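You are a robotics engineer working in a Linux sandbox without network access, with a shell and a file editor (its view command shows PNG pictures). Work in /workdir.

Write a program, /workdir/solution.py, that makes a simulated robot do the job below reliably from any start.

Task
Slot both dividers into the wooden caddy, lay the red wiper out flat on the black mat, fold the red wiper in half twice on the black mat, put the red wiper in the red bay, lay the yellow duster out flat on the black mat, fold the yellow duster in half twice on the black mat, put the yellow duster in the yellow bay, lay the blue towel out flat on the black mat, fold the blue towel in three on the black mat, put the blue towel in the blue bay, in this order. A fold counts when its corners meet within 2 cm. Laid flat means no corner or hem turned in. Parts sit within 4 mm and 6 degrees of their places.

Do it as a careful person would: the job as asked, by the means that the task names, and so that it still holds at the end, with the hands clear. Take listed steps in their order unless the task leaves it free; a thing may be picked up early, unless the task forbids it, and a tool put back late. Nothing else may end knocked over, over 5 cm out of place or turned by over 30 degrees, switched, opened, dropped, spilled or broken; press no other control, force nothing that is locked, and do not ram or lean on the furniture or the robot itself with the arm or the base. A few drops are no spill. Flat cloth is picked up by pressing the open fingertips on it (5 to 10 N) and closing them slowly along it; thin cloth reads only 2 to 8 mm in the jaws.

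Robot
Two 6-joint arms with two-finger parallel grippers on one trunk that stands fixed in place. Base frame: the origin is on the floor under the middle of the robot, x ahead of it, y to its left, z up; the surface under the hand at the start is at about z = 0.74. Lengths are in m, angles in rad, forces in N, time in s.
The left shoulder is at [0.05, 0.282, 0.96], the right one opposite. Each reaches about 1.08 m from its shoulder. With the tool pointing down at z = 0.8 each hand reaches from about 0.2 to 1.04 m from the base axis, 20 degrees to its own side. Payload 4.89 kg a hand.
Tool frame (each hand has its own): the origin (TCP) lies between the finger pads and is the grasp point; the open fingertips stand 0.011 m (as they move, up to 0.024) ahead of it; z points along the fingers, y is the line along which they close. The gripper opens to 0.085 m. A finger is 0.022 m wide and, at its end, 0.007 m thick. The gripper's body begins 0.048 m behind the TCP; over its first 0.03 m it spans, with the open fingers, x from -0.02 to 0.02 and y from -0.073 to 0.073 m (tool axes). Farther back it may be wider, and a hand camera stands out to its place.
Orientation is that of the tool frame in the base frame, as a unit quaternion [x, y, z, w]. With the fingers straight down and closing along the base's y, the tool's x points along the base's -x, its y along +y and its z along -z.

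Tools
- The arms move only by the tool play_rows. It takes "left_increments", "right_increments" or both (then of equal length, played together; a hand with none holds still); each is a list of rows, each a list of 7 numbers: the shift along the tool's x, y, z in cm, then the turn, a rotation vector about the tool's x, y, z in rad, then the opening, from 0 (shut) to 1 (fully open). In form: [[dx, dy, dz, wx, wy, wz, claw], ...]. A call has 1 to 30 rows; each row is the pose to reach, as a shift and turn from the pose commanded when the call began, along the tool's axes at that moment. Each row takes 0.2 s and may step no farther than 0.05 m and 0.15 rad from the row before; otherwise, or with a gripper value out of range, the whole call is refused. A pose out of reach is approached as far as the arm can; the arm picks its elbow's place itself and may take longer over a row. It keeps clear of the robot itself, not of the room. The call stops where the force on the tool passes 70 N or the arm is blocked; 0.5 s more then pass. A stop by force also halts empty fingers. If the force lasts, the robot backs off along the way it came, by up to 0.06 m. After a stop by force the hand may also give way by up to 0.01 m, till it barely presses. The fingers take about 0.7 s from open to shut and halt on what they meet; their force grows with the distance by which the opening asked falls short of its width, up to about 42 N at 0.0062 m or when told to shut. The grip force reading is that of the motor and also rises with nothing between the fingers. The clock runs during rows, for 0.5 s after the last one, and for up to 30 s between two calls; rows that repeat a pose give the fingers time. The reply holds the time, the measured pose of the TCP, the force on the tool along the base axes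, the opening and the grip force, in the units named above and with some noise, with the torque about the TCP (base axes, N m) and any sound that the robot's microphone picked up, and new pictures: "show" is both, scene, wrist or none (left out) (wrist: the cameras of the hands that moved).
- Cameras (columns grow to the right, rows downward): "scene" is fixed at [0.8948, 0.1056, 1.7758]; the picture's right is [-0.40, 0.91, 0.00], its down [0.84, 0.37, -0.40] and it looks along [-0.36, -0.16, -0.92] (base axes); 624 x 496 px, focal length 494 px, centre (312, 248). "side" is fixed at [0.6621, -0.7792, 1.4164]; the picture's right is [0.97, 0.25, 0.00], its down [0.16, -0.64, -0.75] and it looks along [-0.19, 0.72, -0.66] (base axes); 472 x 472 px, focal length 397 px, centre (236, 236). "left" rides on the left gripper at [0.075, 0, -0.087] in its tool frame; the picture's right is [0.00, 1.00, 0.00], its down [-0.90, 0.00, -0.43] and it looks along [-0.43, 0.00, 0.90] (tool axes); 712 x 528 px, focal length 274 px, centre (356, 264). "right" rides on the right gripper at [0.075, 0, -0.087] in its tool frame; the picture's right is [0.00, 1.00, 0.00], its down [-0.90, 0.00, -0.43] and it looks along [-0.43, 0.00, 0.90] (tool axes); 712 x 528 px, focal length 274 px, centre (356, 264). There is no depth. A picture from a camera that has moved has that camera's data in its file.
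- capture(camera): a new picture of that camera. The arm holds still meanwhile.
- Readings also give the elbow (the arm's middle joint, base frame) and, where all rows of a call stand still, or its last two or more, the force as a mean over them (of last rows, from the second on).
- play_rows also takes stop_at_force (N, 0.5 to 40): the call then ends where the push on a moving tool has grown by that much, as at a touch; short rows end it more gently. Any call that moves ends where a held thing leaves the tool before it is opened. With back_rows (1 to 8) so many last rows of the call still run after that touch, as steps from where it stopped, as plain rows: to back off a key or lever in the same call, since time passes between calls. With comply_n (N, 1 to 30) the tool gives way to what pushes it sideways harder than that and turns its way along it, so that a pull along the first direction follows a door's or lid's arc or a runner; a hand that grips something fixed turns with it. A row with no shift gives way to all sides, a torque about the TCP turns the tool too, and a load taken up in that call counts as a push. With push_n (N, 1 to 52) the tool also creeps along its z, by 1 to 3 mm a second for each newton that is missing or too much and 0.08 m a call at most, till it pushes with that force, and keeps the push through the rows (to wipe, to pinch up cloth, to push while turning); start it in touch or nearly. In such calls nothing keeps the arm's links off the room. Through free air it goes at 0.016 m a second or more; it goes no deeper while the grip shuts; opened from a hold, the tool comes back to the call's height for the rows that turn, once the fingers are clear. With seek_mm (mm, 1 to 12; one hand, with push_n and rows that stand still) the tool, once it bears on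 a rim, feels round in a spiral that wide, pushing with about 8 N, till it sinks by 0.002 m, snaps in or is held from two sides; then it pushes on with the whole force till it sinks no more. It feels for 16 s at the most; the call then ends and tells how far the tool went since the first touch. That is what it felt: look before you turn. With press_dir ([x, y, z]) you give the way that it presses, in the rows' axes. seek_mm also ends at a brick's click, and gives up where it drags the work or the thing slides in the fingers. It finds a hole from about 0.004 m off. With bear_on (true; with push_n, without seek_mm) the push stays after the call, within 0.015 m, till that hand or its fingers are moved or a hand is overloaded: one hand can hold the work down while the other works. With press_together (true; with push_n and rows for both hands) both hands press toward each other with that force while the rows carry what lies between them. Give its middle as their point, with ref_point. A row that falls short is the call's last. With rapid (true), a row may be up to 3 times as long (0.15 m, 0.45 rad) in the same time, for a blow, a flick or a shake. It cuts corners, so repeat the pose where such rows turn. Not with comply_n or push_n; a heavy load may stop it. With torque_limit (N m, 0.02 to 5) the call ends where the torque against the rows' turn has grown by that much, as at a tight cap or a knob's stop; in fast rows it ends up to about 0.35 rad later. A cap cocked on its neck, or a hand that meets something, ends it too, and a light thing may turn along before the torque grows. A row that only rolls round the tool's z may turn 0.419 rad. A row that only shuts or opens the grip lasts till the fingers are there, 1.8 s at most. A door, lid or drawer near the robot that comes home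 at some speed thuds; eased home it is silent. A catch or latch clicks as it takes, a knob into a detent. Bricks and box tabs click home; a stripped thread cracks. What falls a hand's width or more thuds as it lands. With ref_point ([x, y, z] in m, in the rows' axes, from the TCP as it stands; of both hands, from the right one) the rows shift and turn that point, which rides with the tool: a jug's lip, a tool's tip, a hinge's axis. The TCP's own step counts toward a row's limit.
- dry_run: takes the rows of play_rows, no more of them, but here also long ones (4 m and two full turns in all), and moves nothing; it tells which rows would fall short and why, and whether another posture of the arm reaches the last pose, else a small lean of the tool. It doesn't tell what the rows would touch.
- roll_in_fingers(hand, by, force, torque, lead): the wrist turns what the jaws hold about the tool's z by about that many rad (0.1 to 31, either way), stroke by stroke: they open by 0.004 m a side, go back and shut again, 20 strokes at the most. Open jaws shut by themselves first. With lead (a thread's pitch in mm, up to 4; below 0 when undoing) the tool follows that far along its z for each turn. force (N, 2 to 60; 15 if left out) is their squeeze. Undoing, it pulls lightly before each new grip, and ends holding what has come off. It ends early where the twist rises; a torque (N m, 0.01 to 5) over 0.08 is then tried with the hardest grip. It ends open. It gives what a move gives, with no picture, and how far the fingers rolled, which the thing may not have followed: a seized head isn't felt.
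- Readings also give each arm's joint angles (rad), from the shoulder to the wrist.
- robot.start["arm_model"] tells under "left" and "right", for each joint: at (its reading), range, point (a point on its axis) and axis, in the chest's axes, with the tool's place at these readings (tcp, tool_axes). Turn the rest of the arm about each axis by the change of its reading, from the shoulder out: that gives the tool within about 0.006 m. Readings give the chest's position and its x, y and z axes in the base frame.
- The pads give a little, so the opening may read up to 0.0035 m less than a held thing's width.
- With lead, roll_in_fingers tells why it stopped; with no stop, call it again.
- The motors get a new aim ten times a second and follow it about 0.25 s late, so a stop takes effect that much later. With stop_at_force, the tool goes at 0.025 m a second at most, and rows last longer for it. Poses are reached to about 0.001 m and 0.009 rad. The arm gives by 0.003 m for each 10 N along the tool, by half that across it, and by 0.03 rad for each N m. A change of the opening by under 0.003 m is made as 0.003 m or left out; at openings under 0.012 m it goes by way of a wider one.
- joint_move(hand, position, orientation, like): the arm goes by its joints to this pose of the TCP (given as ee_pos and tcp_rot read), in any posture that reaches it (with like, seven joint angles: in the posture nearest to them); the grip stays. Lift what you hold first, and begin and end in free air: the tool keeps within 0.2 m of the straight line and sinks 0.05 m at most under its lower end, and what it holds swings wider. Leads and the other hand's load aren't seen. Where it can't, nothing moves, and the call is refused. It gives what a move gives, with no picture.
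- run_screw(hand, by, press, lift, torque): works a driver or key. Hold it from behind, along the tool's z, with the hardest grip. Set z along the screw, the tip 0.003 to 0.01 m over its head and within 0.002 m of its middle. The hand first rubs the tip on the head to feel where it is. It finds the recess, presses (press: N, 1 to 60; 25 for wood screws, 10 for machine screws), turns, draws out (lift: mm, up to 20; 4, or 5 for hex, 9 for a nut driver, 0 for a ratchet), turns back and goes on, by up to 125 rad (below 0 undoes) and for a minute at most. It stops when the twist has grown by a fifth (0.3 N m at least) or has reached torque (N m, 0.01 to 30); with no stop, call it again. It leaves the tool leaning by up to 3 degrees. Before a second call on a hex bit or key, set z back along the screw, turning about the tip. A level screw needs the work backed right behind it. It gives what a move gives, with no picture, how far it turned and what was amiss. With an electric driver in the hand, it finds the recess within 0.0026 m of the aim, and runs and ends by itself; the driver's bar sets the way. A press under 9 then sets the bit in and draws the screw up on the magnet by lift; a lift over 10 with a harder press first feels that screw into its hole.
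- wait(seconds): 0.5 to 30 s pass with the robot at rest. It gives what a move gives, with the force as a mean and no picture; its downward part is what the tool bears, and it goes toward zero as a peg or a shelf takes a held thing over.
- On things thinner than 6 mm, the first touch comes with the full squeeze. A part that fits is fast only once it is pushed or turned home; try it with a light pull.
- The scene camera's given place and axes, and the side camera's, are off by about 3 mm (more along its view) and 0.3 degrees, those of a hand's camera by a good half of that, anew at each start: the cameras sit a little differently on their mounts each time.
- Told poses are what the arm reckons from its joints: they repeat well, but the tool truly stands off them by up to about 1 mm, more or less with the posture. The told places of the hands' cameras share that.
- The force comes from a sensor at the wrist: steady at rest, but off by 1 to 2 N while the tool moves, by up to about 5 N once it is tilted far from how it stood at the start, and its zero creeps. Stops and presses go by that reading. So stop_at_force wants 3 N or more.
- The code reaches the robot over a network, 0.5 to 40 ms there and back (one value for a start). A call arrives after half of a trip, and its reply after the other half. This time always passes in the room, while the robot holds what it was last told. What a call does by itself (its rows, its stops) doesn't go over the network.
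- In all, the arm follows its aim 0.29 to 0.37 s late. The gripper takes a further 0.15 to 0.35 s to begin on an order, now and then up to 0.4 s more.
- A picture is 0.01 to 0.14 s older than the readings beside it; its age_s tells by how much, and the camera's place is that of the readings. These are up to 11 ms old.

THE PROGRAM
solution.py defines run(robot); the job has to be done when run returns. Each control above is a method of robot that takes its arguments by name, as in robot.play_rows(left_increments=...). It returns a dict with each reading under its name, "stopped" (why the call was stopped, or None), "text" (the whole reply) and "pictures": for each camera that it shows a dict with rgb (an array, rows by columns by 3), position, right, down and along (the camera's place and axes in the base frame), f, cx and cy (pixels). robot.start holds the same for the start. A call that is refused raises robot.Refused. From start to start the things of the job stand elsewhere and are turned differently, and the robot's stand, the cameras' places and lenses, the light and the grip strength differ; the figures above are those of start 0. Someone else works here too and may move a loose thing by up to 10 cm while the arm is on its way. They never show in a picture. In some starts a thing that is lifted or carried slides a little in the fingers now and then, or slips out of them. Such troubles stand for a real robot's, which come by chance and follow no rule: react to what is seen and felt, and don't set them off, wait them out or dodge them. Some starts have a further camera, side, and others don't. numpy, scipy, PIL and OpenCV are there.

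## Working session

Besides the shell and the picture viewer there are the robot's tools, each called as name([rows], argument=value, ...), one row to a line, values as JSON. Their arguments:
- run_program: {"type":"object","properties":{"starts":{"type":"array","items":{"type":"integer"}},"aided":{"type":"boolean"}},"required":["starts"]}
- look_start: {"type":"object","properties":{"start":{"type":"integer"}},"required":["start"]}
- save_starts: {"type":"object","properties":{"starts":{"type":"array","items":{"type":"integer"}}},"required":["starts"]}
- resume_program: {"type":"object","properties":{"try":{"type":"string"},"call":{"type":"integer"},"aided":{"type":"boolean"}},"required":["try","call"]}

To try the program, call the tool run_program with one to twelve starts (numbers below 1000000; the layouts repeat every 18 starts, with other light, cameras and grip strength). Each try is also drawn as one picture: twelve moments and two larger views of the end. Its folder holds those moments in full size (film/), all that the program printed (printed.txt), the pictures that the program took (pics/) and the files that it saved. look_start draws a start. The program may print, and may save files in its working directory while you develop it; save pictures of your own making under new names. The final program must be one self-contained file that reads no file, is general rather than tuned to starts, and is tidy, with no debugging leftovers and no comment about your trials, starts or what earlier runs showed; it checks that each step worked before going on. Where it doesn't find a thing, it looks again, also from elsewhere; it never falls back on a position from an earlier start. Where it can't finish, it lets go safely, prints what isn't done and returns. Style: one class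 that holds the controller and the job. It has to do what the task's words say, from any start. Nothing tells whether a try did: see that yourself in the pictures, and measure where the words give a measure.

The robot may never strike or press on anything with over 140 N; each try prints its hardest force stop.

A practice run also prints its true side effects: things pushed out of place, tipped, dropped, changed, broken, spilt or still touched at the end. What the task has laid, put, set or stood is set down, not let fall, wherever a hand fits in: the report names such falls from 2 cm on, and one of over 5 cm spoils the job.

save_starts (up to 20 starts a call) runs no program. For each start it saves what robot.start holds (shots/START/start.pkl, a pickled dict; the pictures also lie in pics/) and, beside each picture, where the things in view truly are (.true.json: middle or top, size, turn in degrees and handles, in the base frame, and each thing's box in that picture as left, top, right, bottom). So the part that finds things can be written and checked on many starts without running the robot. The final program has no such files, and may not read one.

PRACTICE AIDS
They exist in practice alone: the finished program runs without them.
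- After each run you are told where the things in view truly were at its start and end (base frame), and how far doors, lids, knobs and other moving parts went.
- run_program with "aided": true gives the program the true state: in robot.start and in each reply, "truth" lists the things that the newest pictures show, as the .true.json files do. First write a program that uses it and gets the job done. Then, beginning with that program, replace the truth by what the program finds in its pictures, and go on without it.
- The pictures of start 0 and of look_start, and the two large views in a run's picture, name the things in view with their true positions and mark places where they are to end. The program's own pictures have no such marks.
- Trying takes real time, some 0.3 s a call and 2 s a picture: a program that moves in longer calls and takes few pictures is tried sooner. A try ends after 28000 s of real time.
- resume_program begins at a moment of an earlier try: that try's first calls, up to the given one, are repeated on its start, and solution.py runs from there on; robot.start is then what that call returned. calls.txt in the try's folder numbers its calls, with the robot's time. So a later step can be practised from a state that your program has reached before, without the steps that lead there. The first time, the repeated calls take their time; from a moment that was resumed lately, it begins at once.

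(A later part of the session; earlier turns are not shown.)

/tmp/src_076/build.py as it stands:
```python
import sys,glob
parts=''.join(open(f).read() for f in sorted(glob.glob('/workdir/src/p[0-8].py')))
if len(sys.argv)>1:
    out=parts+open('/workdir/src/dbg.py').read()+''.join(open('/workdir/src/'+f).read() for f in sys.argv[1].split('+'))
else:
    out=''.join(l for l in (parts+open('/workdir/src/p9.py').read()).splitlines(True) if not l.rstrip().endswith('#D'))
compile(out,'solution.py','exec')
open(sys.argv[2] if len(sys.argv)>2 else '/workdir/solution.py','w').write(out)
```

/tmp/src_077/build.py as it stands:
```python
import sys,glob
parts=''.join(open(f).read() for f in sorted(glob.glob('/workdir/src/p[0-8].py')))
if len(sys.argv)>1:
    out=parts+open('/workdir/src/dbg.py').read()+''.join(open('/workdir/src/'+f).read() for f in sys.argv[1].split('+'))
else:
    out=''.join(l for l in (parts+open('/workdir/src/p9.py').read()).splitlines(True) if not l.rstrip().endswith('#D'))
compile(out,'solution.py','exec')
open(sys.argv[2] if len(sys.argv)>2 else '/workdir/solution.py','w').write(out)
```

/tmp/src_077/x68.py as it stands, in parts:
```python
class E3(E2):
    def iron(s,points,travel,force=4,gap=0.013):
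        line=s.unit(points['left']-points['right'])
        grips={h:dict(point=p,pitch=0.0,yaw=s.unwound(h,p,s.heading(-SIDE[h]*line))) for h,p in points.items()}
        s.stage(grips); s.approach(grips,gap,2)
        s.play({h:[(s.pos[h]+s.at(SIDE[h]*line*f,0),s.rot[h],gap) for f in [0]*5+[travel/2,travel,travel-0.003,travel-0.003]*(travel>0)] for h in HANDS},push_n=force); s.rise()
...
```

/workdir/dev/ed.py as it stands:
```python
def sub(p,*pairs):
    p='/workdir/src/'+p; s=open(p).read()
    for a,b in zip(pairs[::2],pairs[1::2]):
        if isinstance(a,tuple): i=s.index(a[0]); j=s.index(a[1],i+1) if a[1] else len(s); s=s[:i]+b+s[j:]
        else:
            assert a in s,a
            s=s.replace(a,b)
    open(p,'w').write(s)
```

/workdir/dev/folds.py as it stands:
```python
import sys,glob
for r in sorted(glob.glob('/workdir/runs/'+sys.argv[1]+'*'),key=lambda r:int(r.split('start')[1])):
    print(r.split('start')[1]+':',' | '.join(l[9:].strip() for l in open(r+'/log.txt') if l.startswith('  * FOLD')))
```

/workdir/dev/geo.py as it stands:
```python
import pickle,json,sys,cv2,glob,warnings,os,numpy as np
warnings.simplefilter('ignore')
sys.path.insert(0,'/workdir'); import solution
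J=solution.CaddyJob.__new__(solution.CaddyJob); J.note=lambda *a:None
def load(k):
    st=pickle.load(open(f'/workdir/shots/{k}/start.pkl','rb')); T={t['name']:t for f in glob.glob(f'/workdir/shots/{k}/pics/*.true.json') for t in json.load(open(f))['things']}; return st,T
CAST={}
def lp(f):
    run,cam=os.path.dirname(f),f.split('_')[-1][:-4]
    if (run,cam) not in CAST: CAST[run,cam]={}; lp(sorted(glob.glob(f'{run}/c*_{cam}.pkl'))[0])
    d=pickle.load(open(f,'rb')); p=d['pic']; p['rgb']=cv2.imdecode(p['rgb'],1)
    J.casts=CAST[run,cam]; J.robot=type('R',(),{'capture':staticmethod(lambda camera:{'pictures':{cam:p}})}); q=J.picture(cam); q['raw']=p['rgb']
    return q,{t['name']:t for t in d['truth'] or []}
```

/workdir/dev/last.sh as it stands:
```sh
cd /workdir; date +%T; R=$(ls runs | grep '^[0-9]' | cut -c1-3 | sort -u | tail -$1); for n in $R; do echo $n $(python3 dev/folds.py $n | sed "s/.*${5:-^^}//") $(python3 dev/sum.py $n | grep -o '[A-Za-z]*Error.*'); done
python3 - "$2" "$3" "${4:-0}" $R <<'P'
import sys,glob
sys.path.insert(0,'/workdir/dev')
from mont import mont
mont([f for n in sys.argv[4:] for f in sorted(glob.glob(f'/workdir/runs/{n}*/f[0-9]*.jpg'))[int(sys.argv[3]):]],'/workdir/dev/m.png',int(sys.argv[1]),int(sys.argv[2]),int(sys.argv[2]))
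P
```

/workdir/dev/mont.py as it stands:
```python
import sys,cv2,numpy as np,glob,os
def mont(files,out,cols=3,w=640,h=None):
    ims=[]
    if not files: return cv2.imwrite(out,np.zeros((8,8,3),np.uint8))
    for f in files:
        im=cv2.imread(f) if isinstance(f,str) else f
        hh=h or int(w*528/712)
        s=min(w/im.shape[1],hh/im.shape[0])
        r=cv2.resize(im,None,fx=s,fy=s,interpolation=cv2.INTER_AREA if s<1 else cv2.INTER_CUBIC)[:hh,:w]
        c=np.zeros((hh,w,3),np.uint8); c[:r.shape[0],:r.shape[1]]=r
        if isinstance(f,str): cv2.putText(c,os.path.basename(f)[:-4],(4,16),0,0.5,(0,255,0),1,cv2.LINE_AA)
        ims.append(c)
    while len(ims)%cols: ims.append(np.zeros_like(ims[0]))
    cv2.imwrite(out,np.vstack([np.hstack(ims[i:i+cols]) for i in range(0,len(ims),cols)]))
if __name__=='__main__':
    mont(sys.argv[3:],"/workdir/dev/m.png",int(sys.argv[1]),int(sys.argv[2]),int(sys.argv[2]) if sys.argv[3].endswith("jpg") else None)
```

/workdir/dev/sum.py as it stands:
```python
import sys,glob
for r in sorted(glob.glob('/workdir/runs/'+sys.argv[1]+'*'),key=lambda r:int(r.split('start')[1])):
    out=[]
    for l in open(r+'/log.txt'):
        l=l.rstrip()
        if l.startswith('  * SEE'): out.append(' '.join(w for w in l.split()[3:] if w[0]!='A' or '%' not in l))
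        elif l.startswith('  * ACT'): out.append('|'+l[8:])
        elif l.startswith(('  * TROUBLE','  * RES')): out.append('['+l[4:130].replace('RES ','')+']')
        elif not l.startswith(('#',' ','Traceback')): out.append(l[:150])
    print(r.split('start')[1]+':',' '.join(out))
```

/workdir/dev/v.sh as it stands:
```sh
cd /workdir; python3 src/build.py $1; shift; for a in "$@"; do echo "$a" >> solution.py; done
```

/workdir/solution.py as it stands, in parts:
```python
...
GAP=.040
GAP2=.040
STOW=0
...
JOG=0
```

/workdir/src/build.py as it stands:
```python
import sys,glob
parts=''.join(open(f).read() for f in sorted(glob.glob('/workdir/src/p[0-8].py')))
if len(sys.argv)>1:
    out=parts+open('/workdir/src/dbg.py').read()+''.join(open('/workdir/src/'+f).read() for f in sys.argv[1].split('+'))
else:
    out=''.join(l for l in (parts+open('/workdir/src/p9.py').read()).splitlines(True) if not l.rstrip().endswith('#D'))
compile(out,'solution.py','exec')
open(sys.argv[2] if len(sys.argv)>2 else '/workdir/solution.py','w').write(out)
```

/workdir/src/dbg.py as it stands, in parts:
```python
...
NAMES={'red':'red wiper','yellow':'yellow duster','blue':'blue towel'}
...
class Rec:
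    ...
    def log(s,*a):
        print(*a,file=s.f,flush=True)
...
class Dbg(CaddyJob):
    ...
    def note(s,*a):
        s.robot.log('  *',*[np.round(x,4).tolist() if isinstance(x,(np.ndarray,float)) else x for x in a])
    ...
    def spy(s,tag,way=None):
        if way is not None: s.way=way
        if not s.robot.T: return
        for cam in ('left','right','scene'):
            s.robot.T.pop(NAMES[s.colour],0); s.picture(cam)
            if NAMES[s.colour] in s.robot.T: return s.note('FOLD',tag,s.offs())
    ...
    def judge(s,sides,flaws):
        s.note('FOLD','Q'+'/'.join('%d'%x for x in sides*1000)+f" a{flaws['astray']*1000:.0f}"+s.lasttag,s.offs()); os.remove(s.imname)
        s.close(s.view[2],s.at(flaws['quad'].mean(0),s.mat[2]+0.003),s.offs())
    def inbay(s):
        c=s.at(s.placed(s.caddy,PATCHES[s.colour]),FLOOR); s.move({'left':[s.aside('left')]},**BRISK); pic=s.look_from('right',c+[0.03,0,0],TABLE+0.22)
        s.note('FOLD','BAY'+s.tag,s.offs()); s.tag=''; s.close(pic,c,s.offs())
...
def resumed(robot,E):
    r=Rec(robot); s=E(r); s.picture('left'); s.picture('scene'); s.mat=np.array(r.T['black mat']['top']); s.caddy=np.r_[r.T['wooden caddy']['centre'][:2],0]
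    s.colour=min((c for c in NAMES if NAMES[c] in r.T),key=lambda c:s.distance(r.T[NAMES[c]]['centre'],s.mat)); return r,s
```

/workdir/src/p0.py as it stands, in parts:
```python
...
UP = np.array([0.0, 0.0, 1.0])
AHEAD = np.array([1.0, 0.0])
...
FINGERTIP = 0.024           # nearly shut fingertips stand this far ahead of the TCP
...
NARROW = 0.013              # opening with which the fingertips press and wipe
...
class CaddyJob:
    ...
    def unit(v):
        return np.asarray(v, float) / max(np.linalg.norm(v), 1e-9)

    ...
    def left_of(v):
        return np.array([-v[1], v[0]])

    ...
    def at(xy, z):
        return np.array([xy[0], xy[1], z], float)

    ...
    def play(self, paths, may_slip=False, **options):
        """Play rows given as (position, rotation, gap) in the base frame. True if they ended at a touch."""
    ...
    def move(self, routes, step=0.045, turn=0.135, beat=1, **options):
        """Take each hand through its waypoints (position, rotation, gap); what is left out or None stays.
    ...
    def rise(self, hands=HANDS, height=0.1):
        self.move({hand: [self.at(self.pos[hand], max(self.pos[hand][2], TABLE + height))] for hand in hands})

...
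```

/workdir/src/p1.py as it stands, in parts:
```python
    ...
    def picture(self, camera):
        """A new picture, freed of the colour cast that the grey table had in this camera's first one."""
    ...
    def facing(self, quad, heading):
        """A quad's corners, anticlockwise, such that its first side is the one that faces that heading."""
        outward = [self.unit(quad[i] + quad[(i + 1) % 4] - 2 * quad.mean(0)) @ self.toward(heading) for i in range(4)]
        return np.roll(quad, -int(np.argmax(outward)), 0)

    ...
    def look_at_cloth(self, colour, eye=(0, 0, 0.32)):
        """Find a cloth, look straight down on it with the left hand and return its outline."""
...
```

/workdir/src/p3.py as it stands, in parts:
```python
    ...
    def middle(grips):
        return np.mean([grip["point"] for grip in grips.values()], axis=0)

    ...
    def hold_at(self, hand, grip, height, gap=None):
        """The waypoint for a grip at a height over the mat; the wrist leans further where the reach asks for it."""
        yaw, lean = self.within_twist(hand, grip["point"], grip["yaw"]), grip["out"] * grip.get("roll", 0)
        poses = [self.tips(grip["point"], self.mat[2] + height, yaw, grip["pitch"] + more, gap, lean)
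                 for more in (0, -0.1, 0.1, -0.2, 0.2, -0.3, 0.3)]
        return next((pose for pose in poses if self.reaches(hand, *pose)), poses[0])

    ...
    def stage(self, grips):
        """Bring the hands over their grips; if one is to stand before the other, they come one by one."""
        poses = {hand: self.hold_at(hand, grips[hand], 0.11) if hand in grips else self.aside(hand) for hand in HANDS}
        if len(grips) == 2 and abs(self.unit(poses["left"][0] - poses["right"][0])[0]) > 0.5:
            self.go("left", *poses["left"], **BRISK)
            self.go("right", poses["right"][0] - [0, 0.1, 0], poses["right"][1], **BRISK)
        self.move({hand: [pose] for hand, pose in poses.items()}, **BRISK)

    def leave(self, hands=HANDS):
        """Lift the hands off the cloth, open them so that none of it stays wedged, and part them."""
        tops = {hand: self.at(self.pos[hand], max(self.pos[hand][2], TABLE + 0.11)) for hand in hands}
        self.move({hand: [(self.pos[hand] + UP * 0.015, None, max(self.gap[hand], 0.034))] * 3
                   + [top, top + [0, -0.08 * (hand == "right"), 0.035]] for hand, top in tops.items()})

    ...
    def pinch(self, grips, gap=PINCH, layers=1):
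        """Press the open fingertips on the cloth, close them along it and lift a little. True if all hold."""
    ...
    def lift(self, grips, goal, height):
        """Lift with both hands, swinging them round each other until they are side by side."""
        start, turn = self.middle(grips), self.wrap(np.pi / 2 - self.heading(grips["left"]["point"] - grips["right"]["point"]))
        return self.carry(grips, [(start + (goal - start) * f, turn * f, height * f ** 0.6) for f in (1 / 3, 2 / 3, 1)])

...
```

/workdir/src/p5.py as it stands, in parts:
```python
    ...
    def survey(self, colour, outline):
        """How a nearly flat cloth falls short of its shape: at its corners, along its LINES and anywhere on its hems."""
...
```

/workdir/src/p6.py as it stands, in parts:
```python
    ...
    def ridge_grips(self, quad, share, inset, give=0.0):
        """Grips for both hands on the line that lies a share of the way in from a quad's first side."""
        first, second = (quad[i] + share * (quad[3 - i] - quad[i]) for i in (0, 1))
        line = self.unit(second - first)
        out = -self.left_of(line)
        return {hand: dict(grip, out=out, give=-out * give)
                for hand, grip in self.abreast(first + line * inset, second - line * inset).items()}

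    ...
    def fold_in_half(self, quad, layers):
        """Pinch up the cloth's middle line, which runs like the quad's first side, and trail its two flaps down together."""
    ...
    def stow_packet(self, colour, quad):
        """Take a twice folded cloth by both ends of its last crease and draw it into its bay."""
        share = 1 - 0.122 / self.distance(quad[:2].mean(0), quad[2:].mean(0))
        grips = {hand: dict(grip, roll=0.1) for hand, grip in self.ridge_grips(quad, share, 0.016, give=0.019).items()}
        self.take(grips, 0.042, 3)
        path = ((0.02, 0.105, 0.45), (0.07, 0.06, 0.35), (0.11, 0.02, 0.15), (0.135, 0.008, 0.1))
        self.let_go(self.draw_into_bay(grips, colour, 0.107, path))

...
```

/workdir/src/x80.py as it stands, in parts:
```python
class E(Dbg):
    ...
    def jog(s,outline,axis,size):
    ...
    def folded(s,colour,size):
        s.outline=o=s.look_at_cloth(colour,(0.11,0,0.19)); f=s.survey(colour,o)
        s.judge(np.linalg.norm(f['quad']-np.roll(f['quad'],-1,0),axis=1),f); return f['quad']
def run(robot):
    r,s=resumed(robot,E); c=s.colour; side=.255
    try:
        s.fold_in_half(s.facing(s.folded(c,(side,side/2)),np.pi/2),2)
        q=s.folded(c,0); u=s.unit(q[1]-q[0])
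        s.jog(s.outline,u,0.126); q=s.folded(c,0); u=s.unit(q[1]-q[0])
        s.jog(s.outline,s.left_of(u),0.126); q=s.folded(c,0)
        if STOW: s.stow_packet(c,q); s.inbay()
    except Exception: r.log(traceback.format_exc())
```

View /workdir/dev/m.png

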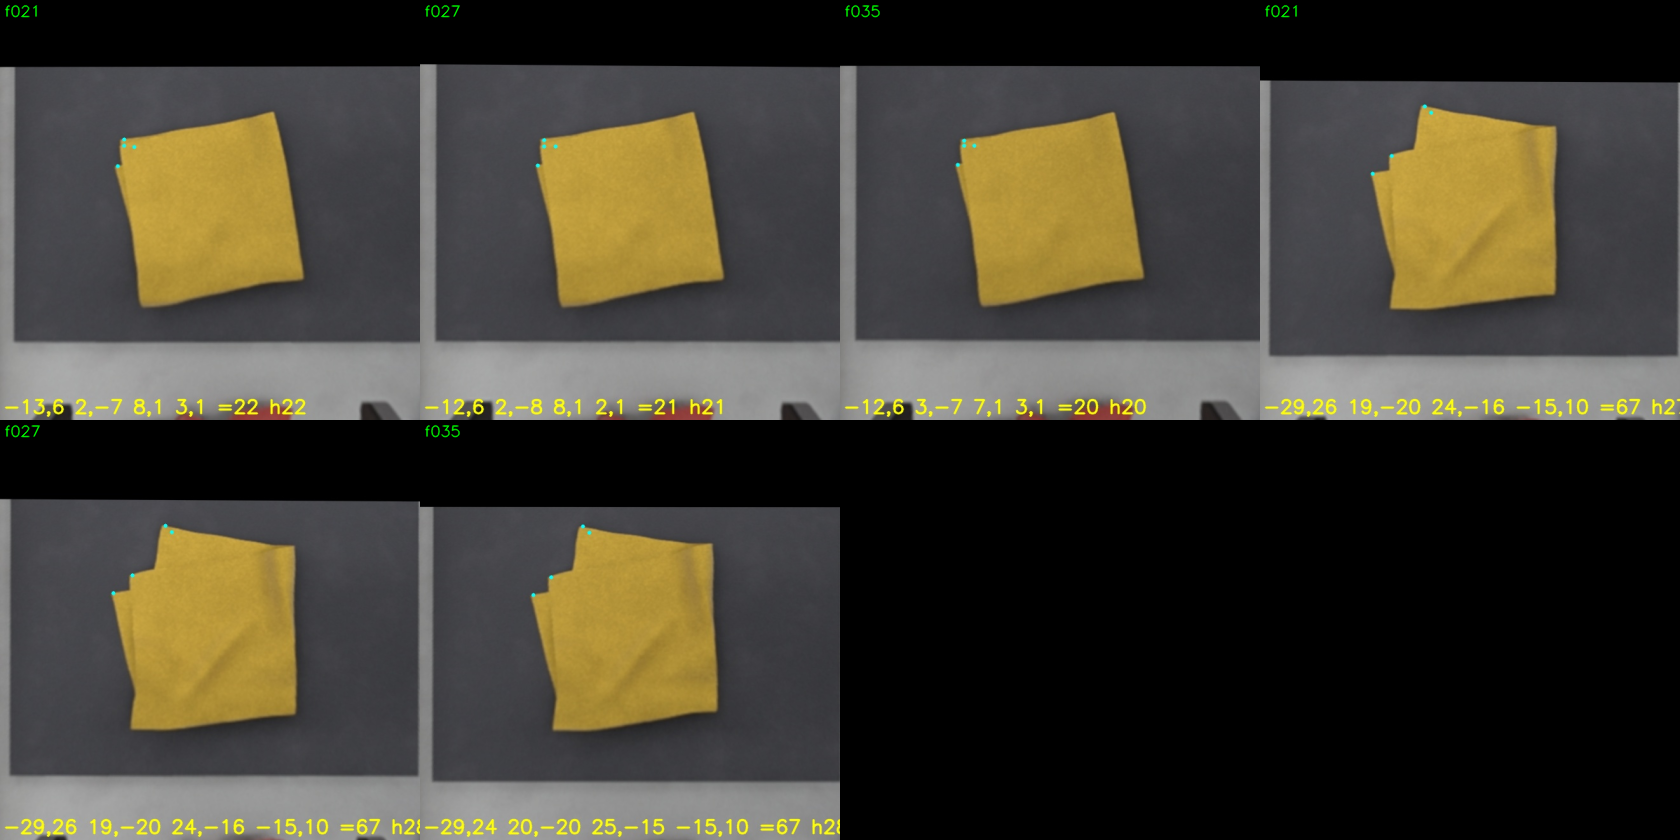

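```bash
cd /workdir; python3 - <<'E'
import sys; sys.path.insert(0,'dev')
from ed import sub
sub('x80.py',"        s.jog(s.outline,u,0.126); q=s.folded(c,0); u=s.unit(q[1]-q[0])\n        s.jog(s.outline,s.left_of(u),0.126); q=s.folded(c,0)\n",
"        if JOG:\n            s.jog(s.outline,s.left_of(u),JOG); q=s.folded(c,0); u=s.unit(q[1]-q[0])\n            s.jog(s.outline,u,JOG); q=s.folded(c,0)\n")
E
sh dev/v.sh x80.py GAP=.040 GAP2=.058 STOW=0 SEQ=1 JOG=.108
```

```text
(no output)
```

resume_program(try="078_start1", call=72, aided=true)

```text
start 1: the program ran to its end; ended at 190 s after 35 calls; force stops 0; side effects: none; picture: runs/083_start1/film.png
truly, at the start (base frame, m): long divider middle [0.806, -0.235, 0.772], turned -95.0 degrees; short divider middle [0.766, -0.232, 0.772], turned -95.0 degrees; red wiper middle [0.73, -0.007, 0.757], its own corners [[0.682, 0.086, 0.741], [0.691, -0.011, 0.741], [0.792, -0.046, 0.741], [0.757, 0.059, 0.741]], 25% lying open; black mat top [0.462, 0.025, 0.744], turned -90.0 degrees; red bay top [0.422, -0.255, 0.746], turned -90.0 degrees; yellow duster middle [0.959, 0.036, 0.754], its own corners [[0.949, 0.148, 0.745], [0.959, 0.052, 0.741], [0.945, -0.09, 0.741], [1.03, 0.049, 0.741]], 26% lying open; yellow bay top [0.612, -0.255, 0.746], turned -90.0 degrees; blue towel middle [0.72, 0.284, 0.754], its own corners [[0.732, 0.382, 0.741], [0.773, 0.289, 0.741], [0.73, 0.195, 0.741], [0.595, 0.231, 0.741]], 33% lying open; blue bay top [0.517, -0.41, 0.746], turned -90.0 degrees; wooden caddy middle [0.517, -0.325, 0.762], turned -90.0 degrees; divider rest middle [0.786, -0.234, 0.752], turned -95.0 degrees
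truly, at the end (base frame, m): long divider middle [0.806, -0.235, 0.772], turned -94.0 degrees; short divider middle [0.766, -0.232, 0.772], turned -95.0 degrees; red wiper middle [0.73, -0.007, 0.757], its own corners [[0.682, 0.086, 0.741], [0.691, -0.011, 0.741], [0.792, -0.046, 0.741], [0.757, 0.059, 0.741]], 25% lying open; black mat top [0.462, 0.025, 0.744], turned -90.0 degrees; red bay top [0.422, -0.255, 0.746], turned -90.0 degrees; yellow duster middle [0.522, 0.012, 0.749], its own corners [[0.489, -0.06, 0.745], [0.483, -0.04, 0.744], [0.47, -0.059, 0.75], [0.478, -0.059, 0.75]], 26% lying open; yellow bay top [0.612, -0.255, 0.746], turned -90.0 degrees; blue towel middle [0.72, 0.284, 0.754], its own corners [[0.732, 0.382, 0.741], [0.773, 0.289, 0.741], [0.73, 0.195, 0.741], [0.595, 0.231, 0.741]], 33% lying open; blue bay top [0.517, -0.41, 0.746], turned -90.0 degrees; wooden caddy middle [0.517, -0.325, 0.762], turned -90.0 degrees; divider rest middle [0.786, -0.234, 0.752], turned -95.0 degrees; short stitching lock middle [0.672, -0.64, 0.748], turned -96.0 degrees
```

```bash
cd /workdir; sh dev/last.sh 1 4 420 1
```

```text
12:03:38
083 1: Q256/129/252/126 a3 01:2,3 32:0,-1 h9 | air -9,2 4,-8 7,4 -3,2 | down -10,8 -2,-16 10,4 2,4 =27 h36 | Q128/131/131/133 a5 o2.9 o2.9 -10,8 -2,-16 11,4 2,4 =26 h26 | Q128/129/132/133 a4 -10,9 -3,-16 10,3 2,4 =26 h26 | Q127/131/127/132 a5 -9,6 -3,-14 10,4 2,4 =24 h25
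```

View /workdir/dev/m.png

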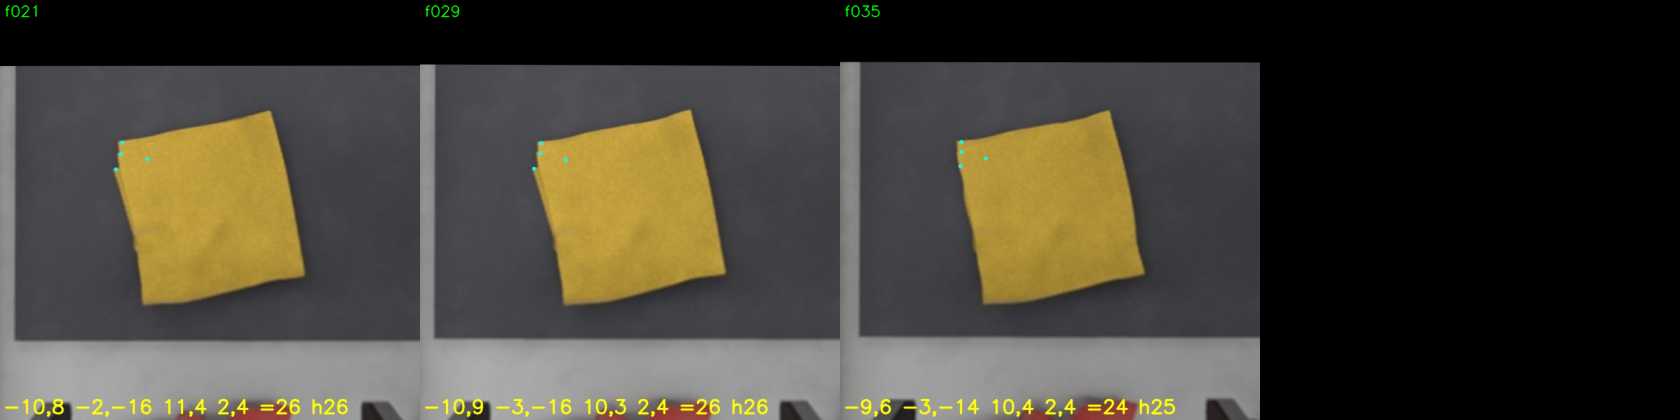

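```bash
cd /workdir
cat > src/x84.py <<'E'
class E(Dbg):
    def take(s,grips,gap,layers=1):
        if layers!=2: return Dbg.take(s,grips,gap,layers)
        s.stage(grips)
        s.pinch({'left':grips['left']},GAP,2)
        s.pinch({'right':grips['right']},GAP2,2)
    def raw(s,tag):
        for cam in ('right','left','scene'): s.picture(cam)
        T=np.array(s.robot.T[NAMES[s.colour]]['own_corners']); tip=s.pos['right']+s.rot['right'].apply(UP*FINGERTIP); tip[2]=0.744
        s.note('RAW',tag,np.int32((T-tip)*1000))
    def trail(s,grips,origin,way,path,step=0.025):
        s.raw('air')
        for p in path:
            g=Dbg.trail(s,grips,origin,way,[p],step); s.raw(p)
        return g
    def folded(s,colour,size):
        s.outline=o=s.look_at_cloth(colour,(0.11,0,0.19)); f=s.survey(colour,o)
        s.judge(np.linalg.norm(f['quad']-np.roll(f['quad'],-1,0),axis=1),f); return f['quad']
def run(robot):
    r,s=resumed(robot,E); c=s.colour; side=.255
    try:
        s.fold_in_half(s.facing(s.folded(c,(side,side/2)),np.pi/2),2)
        q=s.folded(c,0)
    except Exception: r.log(traceback.format_exc())
E
sh dev/v.sh x84.py GAP=.040 GAP2=.054
```

```text
(no output)
```

resume_program(try="078_start1", call=72, aided=true)

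```text
start 1: the program ran to its end; ended at 168 s after 47 calls; force stops 0; side effects: none; picture: runs/084_start1/film.png
truly, at the start (base frame, m): long divider middle [0.806, -0.235, 0.772], turned -95.0 degrees; short divider middle [0.766, -0.232, 0.772], turned -95.0 degrees; red wiper middle [0.73, -0.007, 0.757], its own corners [[0.682, 0.086, 0.741], [0.691, -0.011, 0.741], [0.792, -0.046, 0.741], [0.757, 0.059, 0.741]], 25% lying open; black mat top [0.462, 0.025, 0.744], turned -90.0 degrees; red bay top [0.422, -0.255, 0.746], turned -90.0 degrees; yellow duster middle [0.959, 0.036, 0.754], its own corners [[0.949, 0.148, 0.745], [0.959, 0.052, 0.741], [0.945, -0.09, 0.741], [1.03, 0.049, 0.741]], 26% lying open; yellow bay top [0.612, -0.255, 0.746], turned -90.0 degrees; blue towel middle [0.72, 0.284, 0.754], its own corners [[0.732, 0.382, 0.741], [0.773, 0.289, 0.741], [0.73, 0.195, 0.741], [0.595, 0.231, 0.741]], 33% lying open; blue bay top [0.517, -0.41, 0.746], turned -90.0 degrees; wooden caddy middle [0.517, -0.325, 0.762], turned -90.0 degrees; divider rest middle [0.786, -0.234, 0.752], turned -95.0 degrees
truly, at the end (base frame, m): long divider middle [0.806, -0.235, 0.772], turned -94.0 degrees; short divider middle [0.766, -0.232, 0.772], turned -95.0 degrees; red wiper middle [0.73, -0.007, 0.757], its own corners [[0.682, 0.086, 0.741], [0.691, -0.011, 0.741], [0.792, -0.046, 0.741], [0.757, 0.059, 0.741]], 25% lying open; black mat top [0.462, 0.025, 0.744], turned -90.0 degrees; red bay top [0.422, -0.255, 0.746], turned -90.0 degrees; yellow duster middle [0.52, 0.018, 0.749], its own corners [[0.486, -0.056, 0.745], [0.472, -0.045, 0.745], [0.465, -0.053, 0.747], [0.47, -0.053, 0.748]], 26% lying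 open; yellow bay top [0.612, -0.255, 0.746], turned -90.0 degrees; blue towel middle [0.72, 0.284, 0.754], its own corners [[0.732, 0.382, 0.741], [0.773, 0.289, 0.741], [0.73, 0.195, 0.741], [0.595, 0.231, 0.741]], 33% lying open; blue bay top [0.517, -0.41, 0.746], turned -90.0 degrees; wooden caddy middle [0.517, -0.325, 0.762], turned -90.0 degrees; divider rest middle [0.786, -0.234, 0.752], turned -95.0 degrees; short stitching lock middle [0.672, -0.64, 0.748], turned -96.0 degrees
```

```bash
cd /workdir; grep -E "RAW|FOLD|right'" runs/084*/log.txt | cut -c1-200; cat dev/raw.py dev/crop.py
```

```text
  * FOLD Q256/129/252/126 a3 01:2,3 32:0,-1 h9
  * FOLD air -2,0 3,-8 3,4 -4,4
#16 152.7 capture{'camera': 'right'}
  * RAW air [[0, -21, 51], [0, -12, 44], [-16, -23, 45], [-23, -23, 52]]
#20 154.1 capture{'camera': 'right'}
  * RAW (-0.13, 0.12, 0.29999999999999993) [[-7, -17, 30], [-5, -10, 23], [-16, -21, 25], [-23, -24, 36]]
#24 155.7 capture{'camera': 'right'}
  * RAW (-0.06, 0.092, 0.29999999999999993) [[7, -22, 3], [-11, -12, 3], [-26, -26, 5], [-24, -26, 9]]
#28 157.2 capture{'camera': 'right'}
  * RAW (-0.01, 0.07, 0.29999999999999993) [[-29, -25, 1], [-43, -13, 1], [-48, -28, 1], [-44, -28, 2]]
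#32 158.6 capture{'camera': 'right'}
  * RAW (0.04, 0.035, 0.35) [[-64, -28, 1], [-77, -16, 1], [-82, -29, 2], [-78, -29, 3]]
#36 159.8 capture{'camera': 'right'}
  * RAW (0.07, 0.008, 0.3) [[-78, -28, 1], [-92, -16, 1], [-97, -27, 3], [-92, -27, 3]]
#40 161.0 capture{'camera': 'right'}
  * RAW (0.1, 0.005, 0.3) [[-76, -29, 1], [-90, -19, 1], [-97, -27, 3], [-92, -27, 3]]
  * FOLD down -13,4 1,-6 8,2 3,2 =21 h35
  * FOLD Q130/129/128/133 a3 o3.2 o3.2 -13,4 1,-7 8,1 3,1 =21 h27
import sys; sys.path.insert(0,'/workdir/dev')
from geo import *; from mont import mont
ims=[]
for a in sys.argv[3:]:
    r,n=a.split(':'); f=glob.glob(f'/workdir/runs/{r}{"" if "_" in r else "*"}/c{int(n):03d}_*.pkl')[0]; im=lp(f)[0]['raw'][...,::-1].copy(); cv2.putText(im,a+f[-10:-4],(5,25),0,0.8,(0,255,0),2); ims.append(im)
mont(ims,'/workdir/dev/m.png',int(sys.argv[1]),int(sys.argv[2]))
import sys; sys.path.insert(0,'/workdir/dev')
from geo import *; from mont import mont
ims=[]; w=int(sys.argv[2])
for a in sys.argv[3:]:
    r,n=a.split(':'); f=glob.glob(f'/workdir/runs/{r}{"" if "_" in r else "*"}/c{int(n):03d}_*.pkl')[0]; pic,T=lp(f); T=T if isinstance(T,dict) else {t['name']:t for t in T}
    t=min((t for t in T.values() if 'own_corners' in t),key=lambda t:np.linalg.norm(np.subtract(t['centre'],pic['position']))); c=np.array(t['centre'])
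    u=J.project(pic,c); h=0.115*pic['f']/((c-pic['position'])@pic['along']); k=w/2/h
    im=cv2.warpAffine(pic['raw'][...,::-1],np.array([[k,0,w/2-k*u[0]],[0,k,w/2-k*u[1]]]),(w,w),flags=cv2.INTER_CUBIC); im=np.uint8(255*(im/255)**0.7)
    for i,p in enumerate(t['own_corners']): q=((J.project(pic,np.array(p))-u)*k+w/2).astype(int).tolist(); cv2.circle(im,q,2,(255,255,0),-1); cv2.putText(im,str(i),q,0,0.45,(255,255,0),1)
    ims.append(im)
mont(ims,'/workdir/dev/m.png',int(sys.argv[1]),w,w)
```

```bash
cd /workdir; python3 dev/raw.py 4 440 084:16 084:24 084:28 084:40 084:17 084:25 084:29 084:41
```

```text
(no output)
```

View /workdir/dev/m.png

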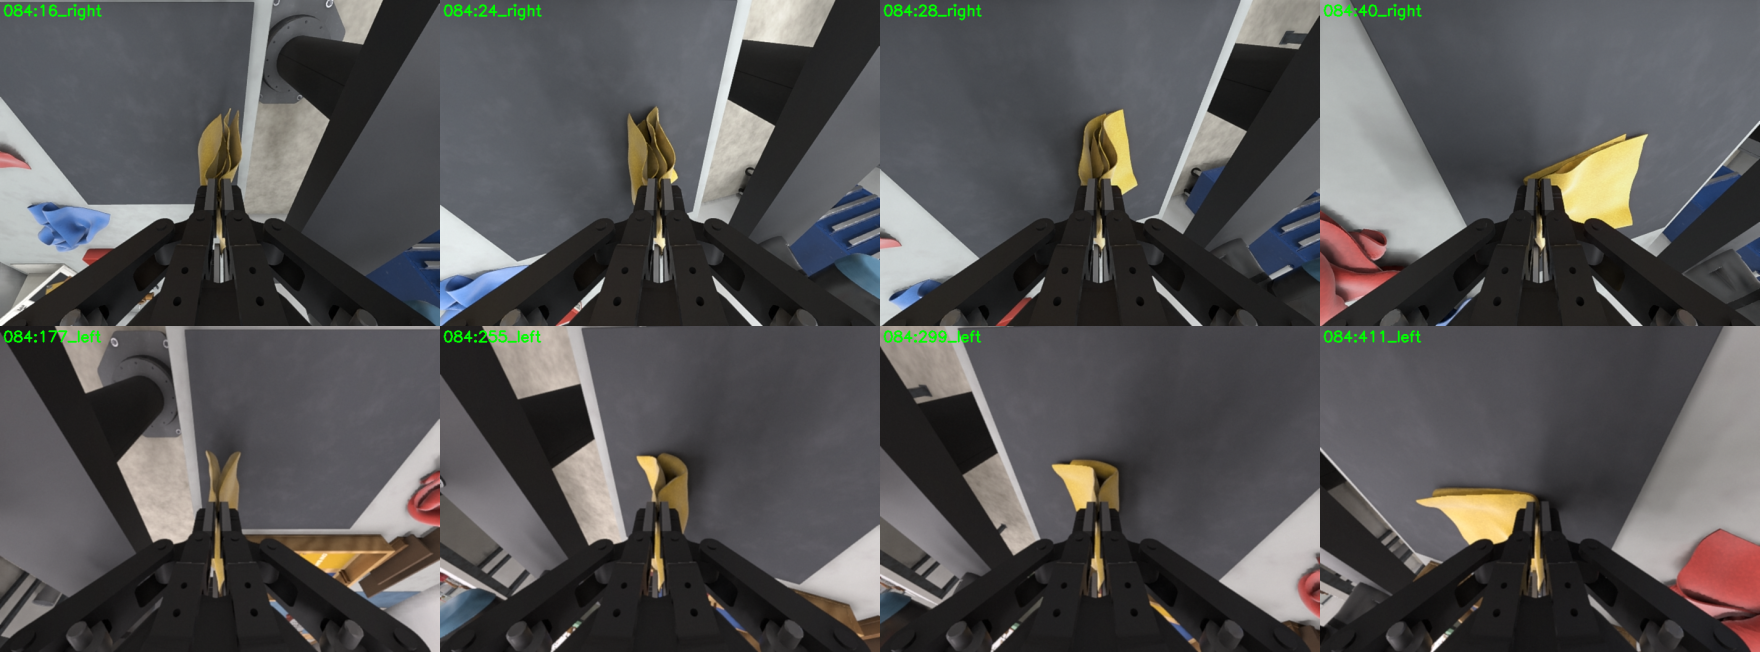

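```bash
cd /workdir; cat > dev/zoom.py <<'E'
import sys; sys.path.insert(0,'/workdir/dev')
from geo import *; from mont import mont
ims=[]; w=int(sys.argv[2]); x0,y0,h=map(int,sys.argv[3].split(','))
for a in sys.argv[4:]:
    r,n=a.split(':'); f=glob.glob(f'/workdir/runs/{r}{"" if "_" in r else "*"}/c{int(n):03d}_*.pkl')[0]; im=lp(f)[0]['raw'][y0-h:y0+h,x0-h:x0+h,::-1]
    im=cv2.resize(im,(w,w),interpolation=cv2.INTER_CUBIC); ims.append(np.uint8(255*(im/255)**0.7))
mont(ims,'/workdir/dev/m.png',int(sys.argv[1]),w,w)
E
python3 dev/zoom.py 4 420 390,280,90 084:16 084:32 084:36 084:40
```

```text
(no output)
```

View /workdir/dev/m.png

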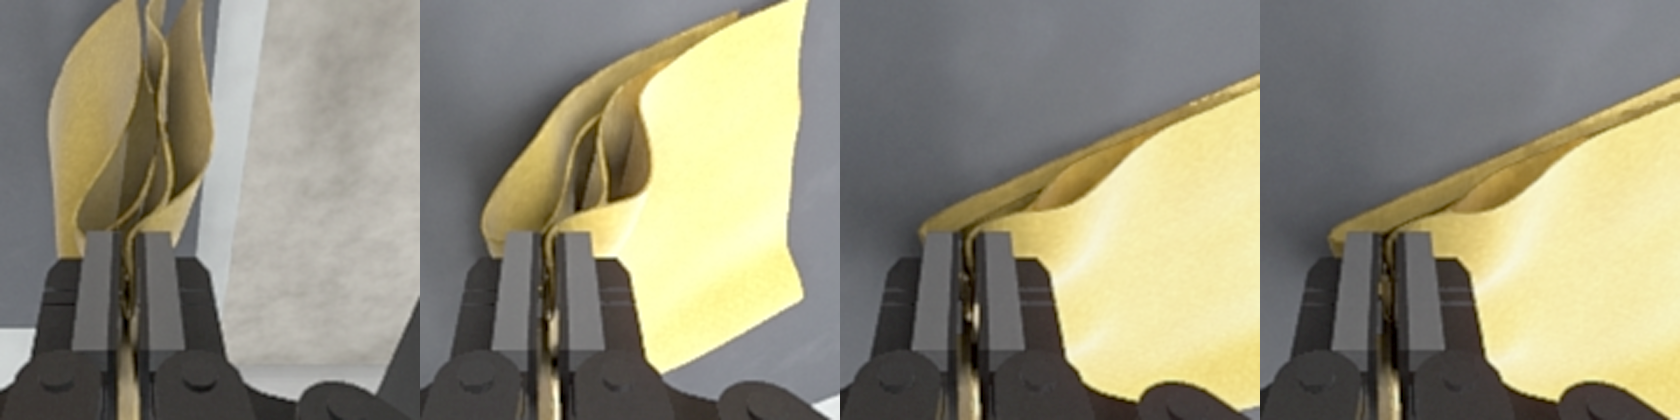

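```bash
cd /workdir
cat > src/x85.py <<'E'
class E(Dbg):
    def fold2(s,quad):
        grips=s.ridge_grips(quad,0.5,0.014)
        s.stage(grips)
        s.pinch({'left':grips['left']},GAP,2)
        s.pinch({'right':grips['right']},GAP2,2)
        grips=s.lift(grips,s.mat[:2]-AHEAD*0.13,0.14)
        s.spy('air')
        path=[(a,h,ROLL) for a,h in ((-0.13,0.125),(-0.08,0.092),(-0.03,0.06),(0.015,0.028),(0.065,0.01),(0.09,0.005))]
        grips=s.trail(grips,s.mat[:2],AHEAD,path)
        s.spy('down')
        routes={}
        for hand,grip in grips.items():
            opened=s.hold_at(hand,grip,0.004,0.016); back=-s.rot[hand].apply(UP)
            routes[hand]=[(None,None,0.016)]+[opened]*3+[opened[0]+s.at(grip['out']*0.035,0.012),opened[0]+s.at(grip['out']*0.06,0.05)]
        s.move(routes,step=0.02); s.leave(grips)
    def folded(s,colour,size):
        s.outline=o=s.look_at_cloth(colour,(0.11,0,0.19)); f=s.survey(colour,o)
        s.judge(np.linalg.norm(f['quad']-np.roll(f['quad'],-1,0),axis=1),f); return f['quad']
def run(robot):
    r,s=resumed(robot,E); c=s.colour; side=.255
    try:
        s.fold2(s.facing(s.folded(c,(side,side/2)),np.pi/2))
        q=s.folded(c,0)
        if STOW: s.stow_packet(c,q); s.inbay()
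    except Exception: r.log(traceback.format_exc())
E
sh dev/v.sh x85.py GAP=.040 GAP2=.054 ROLL=.65 STOW=0
```

```text
(no output)
```

resume_program(try="078_start1", call=72, aided=true)

```text
start 1: the program ran to its end; ended at 165 s after 21 calls; force stops 0; side effects: none; picture: runs/085_start1/film.png
truly, at the start (base frame, m): long divider middle [0.806, -0.235, 0.772], turned -95.0 degrees; short divider middle [0.766, -0.232, 0.772], turned -95.0 degrees; red wiper middle [0.73, -0.007, 0.757], its own corners [[0.682, 0.086, 0.741], [0.691, -0.011, 0.741], [0.792, -0.046, 0.741], [0.757, 0.059, 0.741]], 25% lying open; black mat top [0.462, 0.025, 0.744], turned -90.0 degrees; red bay top [0.422, -0.255, 0.746], turned -90.0 degrees; yellow duster middle [0.959, 0.036, 0.754], its own corners [[0.949, 0.148, 0.745], [0.959, 0.052, 0.741], [0.945, -0.09, 0.741], [1.03, 0.049, 0.741]], 26% lying open; yellow bay top [0.612, -0.255, 0.746], turned -90.0 degrees; blue towel middle [0.72, 0.284, 0.754], its own corners [[0.732, 0.382, 0.741], [0.773, 0.289, 0.741], [0.73, 0.195, 0.741], [0.595, 0.231, 0.741]], 33% lying open; blue bay top [0.517, -0.41, 0.746], turned -90.0 degrees; wooden caddy middle [0.517, -0.325, 0.762], turned -90.0 degrees; divider rest middle [0.786, -0.234, 0.752], turned -95.0 degrees
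truly, at the end (base frame, m): long divider middle [0.806, -0.235, 0.772], turned -94.0 degrees; short divider middle [0.766, -0.232, 0.772], turned -95.0 degrees; red wiper middle [0.73, -0.007, 0.757], its own corners [[0.682, 0.086, 0.741], [0.691, -0.011, 0.741], [0.792, -0.046, 0.741], [0.757, 0.059, 0.741]], 25% lying open; black mat top [0.462, 0.025, 0.744], turned -90.0 degrees; red bay top [0.422, -0.255, 0.746], turned -90.0 degrees; yellow duster middle [0.508, 0.016, 0.749], its own corners [[0.468, -0.057, 0.745], [0.457, -0.048, 0.745], [0.448, -0.05, 0.749], [0.463, -0.053, 0.748]], 27% lying open; yellow bay top [0.612, -0.255, 0.746], turned -90.0 degrees; blue towel middle [0.72, 0.284, 0.754], its own corners [[0.732, 0.382, 0.741], [0.773, 0.289, 0.741], [0.73, 0.195, 0.741], [0.595, 0.231, 0.741]], 33% lying open; blue bay top [0.517, -0.41, 0.746], turned -90.0 degrees; wooden caddy middle [0.517, -0.325, 0.762], turned -90.0 degrees; divider rest middle [0.786, -0.234, 0.752], turned -95.0 degrees; short stitching lock middle [0.672, -0.64, 0.748], turned -96.0 degrees
```

```bash
cd /workdir; sh dev/last.sh 1 4 420 1; tail -12 runs/085*/log.txt | cut -c1-200
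```

```text
12:09:36
085 1: Q256/129/252/126 a3 01:2,3 32:0,-1 h9 | air -3,0 0,-3 9,0 -6,4 | down -9,5 2,-4 11,-2 -5,1 =22 h32 | Q130/130/128/139 a6 o3.6 o3.2 -9,5 2,-4 11,-2 -4,1 =22 h25
#15 152.7 capture{'camera': 'left'}
  * FOLD air -3,0 0,-3 9,0 -6,4
#16 157.2  | L [0.5663,0.081,0.7734] F[0.5,-1.0,1.4] o3.2 | R [0.566,-0.0308,0.7742] F[-2.1,-0.3,-0.4] o3.2
#17 157.2 capture{'camera': 'left'}
  * FOLD down -9,5 2,-4 11,-2 -5,1 =22 h32
#18 160.2  | L [0.6264,0.0805,0.8279] F[1.2,-0.7,0.5] o16.4 | R [0.6264,-0.0307,0.8274] F[-2.1,-0.7,-0.3] o16.0
#19 162.1  | L [0.6261,0.0807,0.8853] F[1.3,-0.9,0.4] o34.4 | R [0.6261,-0.1107,0.885] F[-1.5,-0.4,-0.2] o34.0
#20 164.7 {'rapid': True} | L [0.5725,0.0252,0.9306] F[-0.1,0.3,-0.2] o85.1 | R [0.4919,-0.3545,1.0155] F[0.4,0.5,-0.2] o85.1
#21 164.7 capture{'camera': 'left'}
  * truth yellow 0.27 0.769 [[0.468, -0.057, 0.745], [0.457, -0.048, 0.745], [0.448, -0.05, 0.749], [0.463, -0.053, 0.748]]
  * SEE yellow  o3.6 o3.2 A173 27%
  * FOLD Q130/130/128/139 a6 o3.6 o3.2 -9,5 2,-4 11,-2 -4,1 =22 h25
```

```bash
cd /workdir; python3 - <<'E'
import sys; sys.path.insert(0,'dev')
from ed import sub
sub('x85.py',"    def folded(s","""    def iron(s,quad,insets):
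        for inset in insets:
            grips=s.ridge_grips(quad,0,inset); s.stage(grips); start=s.middle(grips); out=grips['left']['out']
            s.move({h:[s.hold_at(h,dict(g,point=g['point']+out*a),z,NARROW) for a,z in ((-0.016,0.06),(-0.016,0.06),(-0.014,0.034),(-0.006,0.024),(0.002,0.016),(0.008,0.008))] for h,g in grips.items()},step=0.02)
            s.play({h:[(s.pos[h],s.rot[h],NARROW)]*6 for h in grips},push_n=8)
            s.spy('pressed')
            s.rise()
        s.leave()
    def folded(s""","        if STOW:","        s.iron(q,[0.014]); q=s.folded(c,0)\n        if STOW:")
E
sh dev/v.sh x85.py GAP=.040 GAP2=.054 ROLL=.55 STOW=1
```

```text
(no output)
```

resume_program(try="078_start1", call=72, aided=true)

```text
start 1: the program ran to its end; ended at 206 s after 43 calls; force stops 0; side effects: none; picture: runs/086_start1/film.png
truly, at the start (base frame, m): long divider middle [0.806, -0.235, 0.772], turned -95.0 degrees; short divider middle [0.766, -0.232, 0.772], turned -95.0 degrees; red wiper middle [0.73, -0.007, 0.757], its own corners [[0.682, 0.086, 0.741], [0.691, -0.011, 0.741], [0.792, -0.046, 0.741], [0.757, 0.059, 0.741]], 25% lying open; black mat top [0.462, 0.025, 0.744], turned -90.0 degrees; red bay top [0.422, -0.255, 0.746], turned -90.0 degrees; yellow duster middle [0.959, 0.036, 0.754], its own corners [[0.949, 0.148, 0.745], [0.959, 0.052, 0.741], [0.945, -0.09, 0.741], [1.03, 0.049, 0.741]], 26% lying open; yellow bay top [0.612, -0.255, 0.746], turned -90.0 degrees; blue towel middle [0.72, 0.284, 0.754], its own corners [[0.732, 0.382, 0.741], [0.773, 0.289, 0.741], [0.73, 0.195, 0.741], [0.595, 0.231, 0.741]], 33% lying open; blue bay top [0.517, -0.41, 0.746], turned -90.0 degrees; wooden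 caddy middle [0.517, -0.325, 0.762], turned -90.0 degrees; divider rest middle [0.786, -0.234, 0.752], turned -95.0 degrees
truly, at the end (base frame, m): long divider middle [0.806, -0.235, 0.772], turned -94.0 degrees; short divider middle [0.766, -0.232, 0.772], turned -95.0 degrees; red wiper middle [0.73, -0.007, 0.757], its own corners [[0.682, 0.086, 0.741], [0.691, -0.011, 0.741], [0.792, -0.046, 0.741], [0.757, 0.059, 0.741]], 25% lying open; black mat top [0.462, 0.025, 0.744], turned -90.0 degrees; red bay top [0.422, -0.255, 0.746], turned -90.0 degrees; yellow duster middle [0.604, -0.246, 0.75], its own corners [[0.549, -0.315, 0.747], [0.524, -0.277, 0.747], [0.522, -0.281, 0.754], [0.559, -0.31, 0.748]], 29% lying open; yellow bay top [0.612, -0.255, 0.746], turned -90.0 degrees; blue towel middle [0.72, 0.284, 0.754], its own corners [[0.732, 0.382, 0.741], [0.773, 0.289, 0.741], [0.73, 0.195, 0.741], [0.595, 0.231, 0.741]], 33% lying open; blue bay top [0.517, -0.41, 0.746], turned -90.0 degrees; wooden caddy middle [0.517, -0.325, 0.762], turned -90.0 degrees; divider rest middle [0.786, -0.234, 0.752], turned -95.0 degrees; red scrap tray middle [0.677, 0.465, 0.756], turned -90.0 degrees; blue impeller middle [0.627, 0.59, 0.758], turned -78.0 degrees; cracked impeller middle [0.737, 0.59, 0.758], turned -90.0 degrees; short stitching lock middle [0.672, -0.64, 0.748], turned -96.0 degrees
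```

```bash
cd /workdir; sh dev/last.sh 1 3 480 1
```

```text
12:14:11
086 1: Q256/129/252/126 a3 01:2,3 32:0,-1 h9 | air -5,2 3,-10 5,4 -3,6 | down -10,8 2,-13 8,2 0,3 =25 h32 | Q130/129/132/133 a4 o3.2 o3.6 -11,7 3,-13 7,2 1,3 =24 h22 | pressed -10,7 4,-13 6,2 -2,4 =24 h20 | Q129/129/131/137 a4 -10,7 4,-13 6,2 -2,4 =24 h20 | air -3,16 15,-19 15,-12 -27,14 | down -10,20 14,-18 16,-16 -20,14 =47 h30 | BAY o2.9/2.0 -10,19 14,-19 16,-15 -20,14 =48 h30
```

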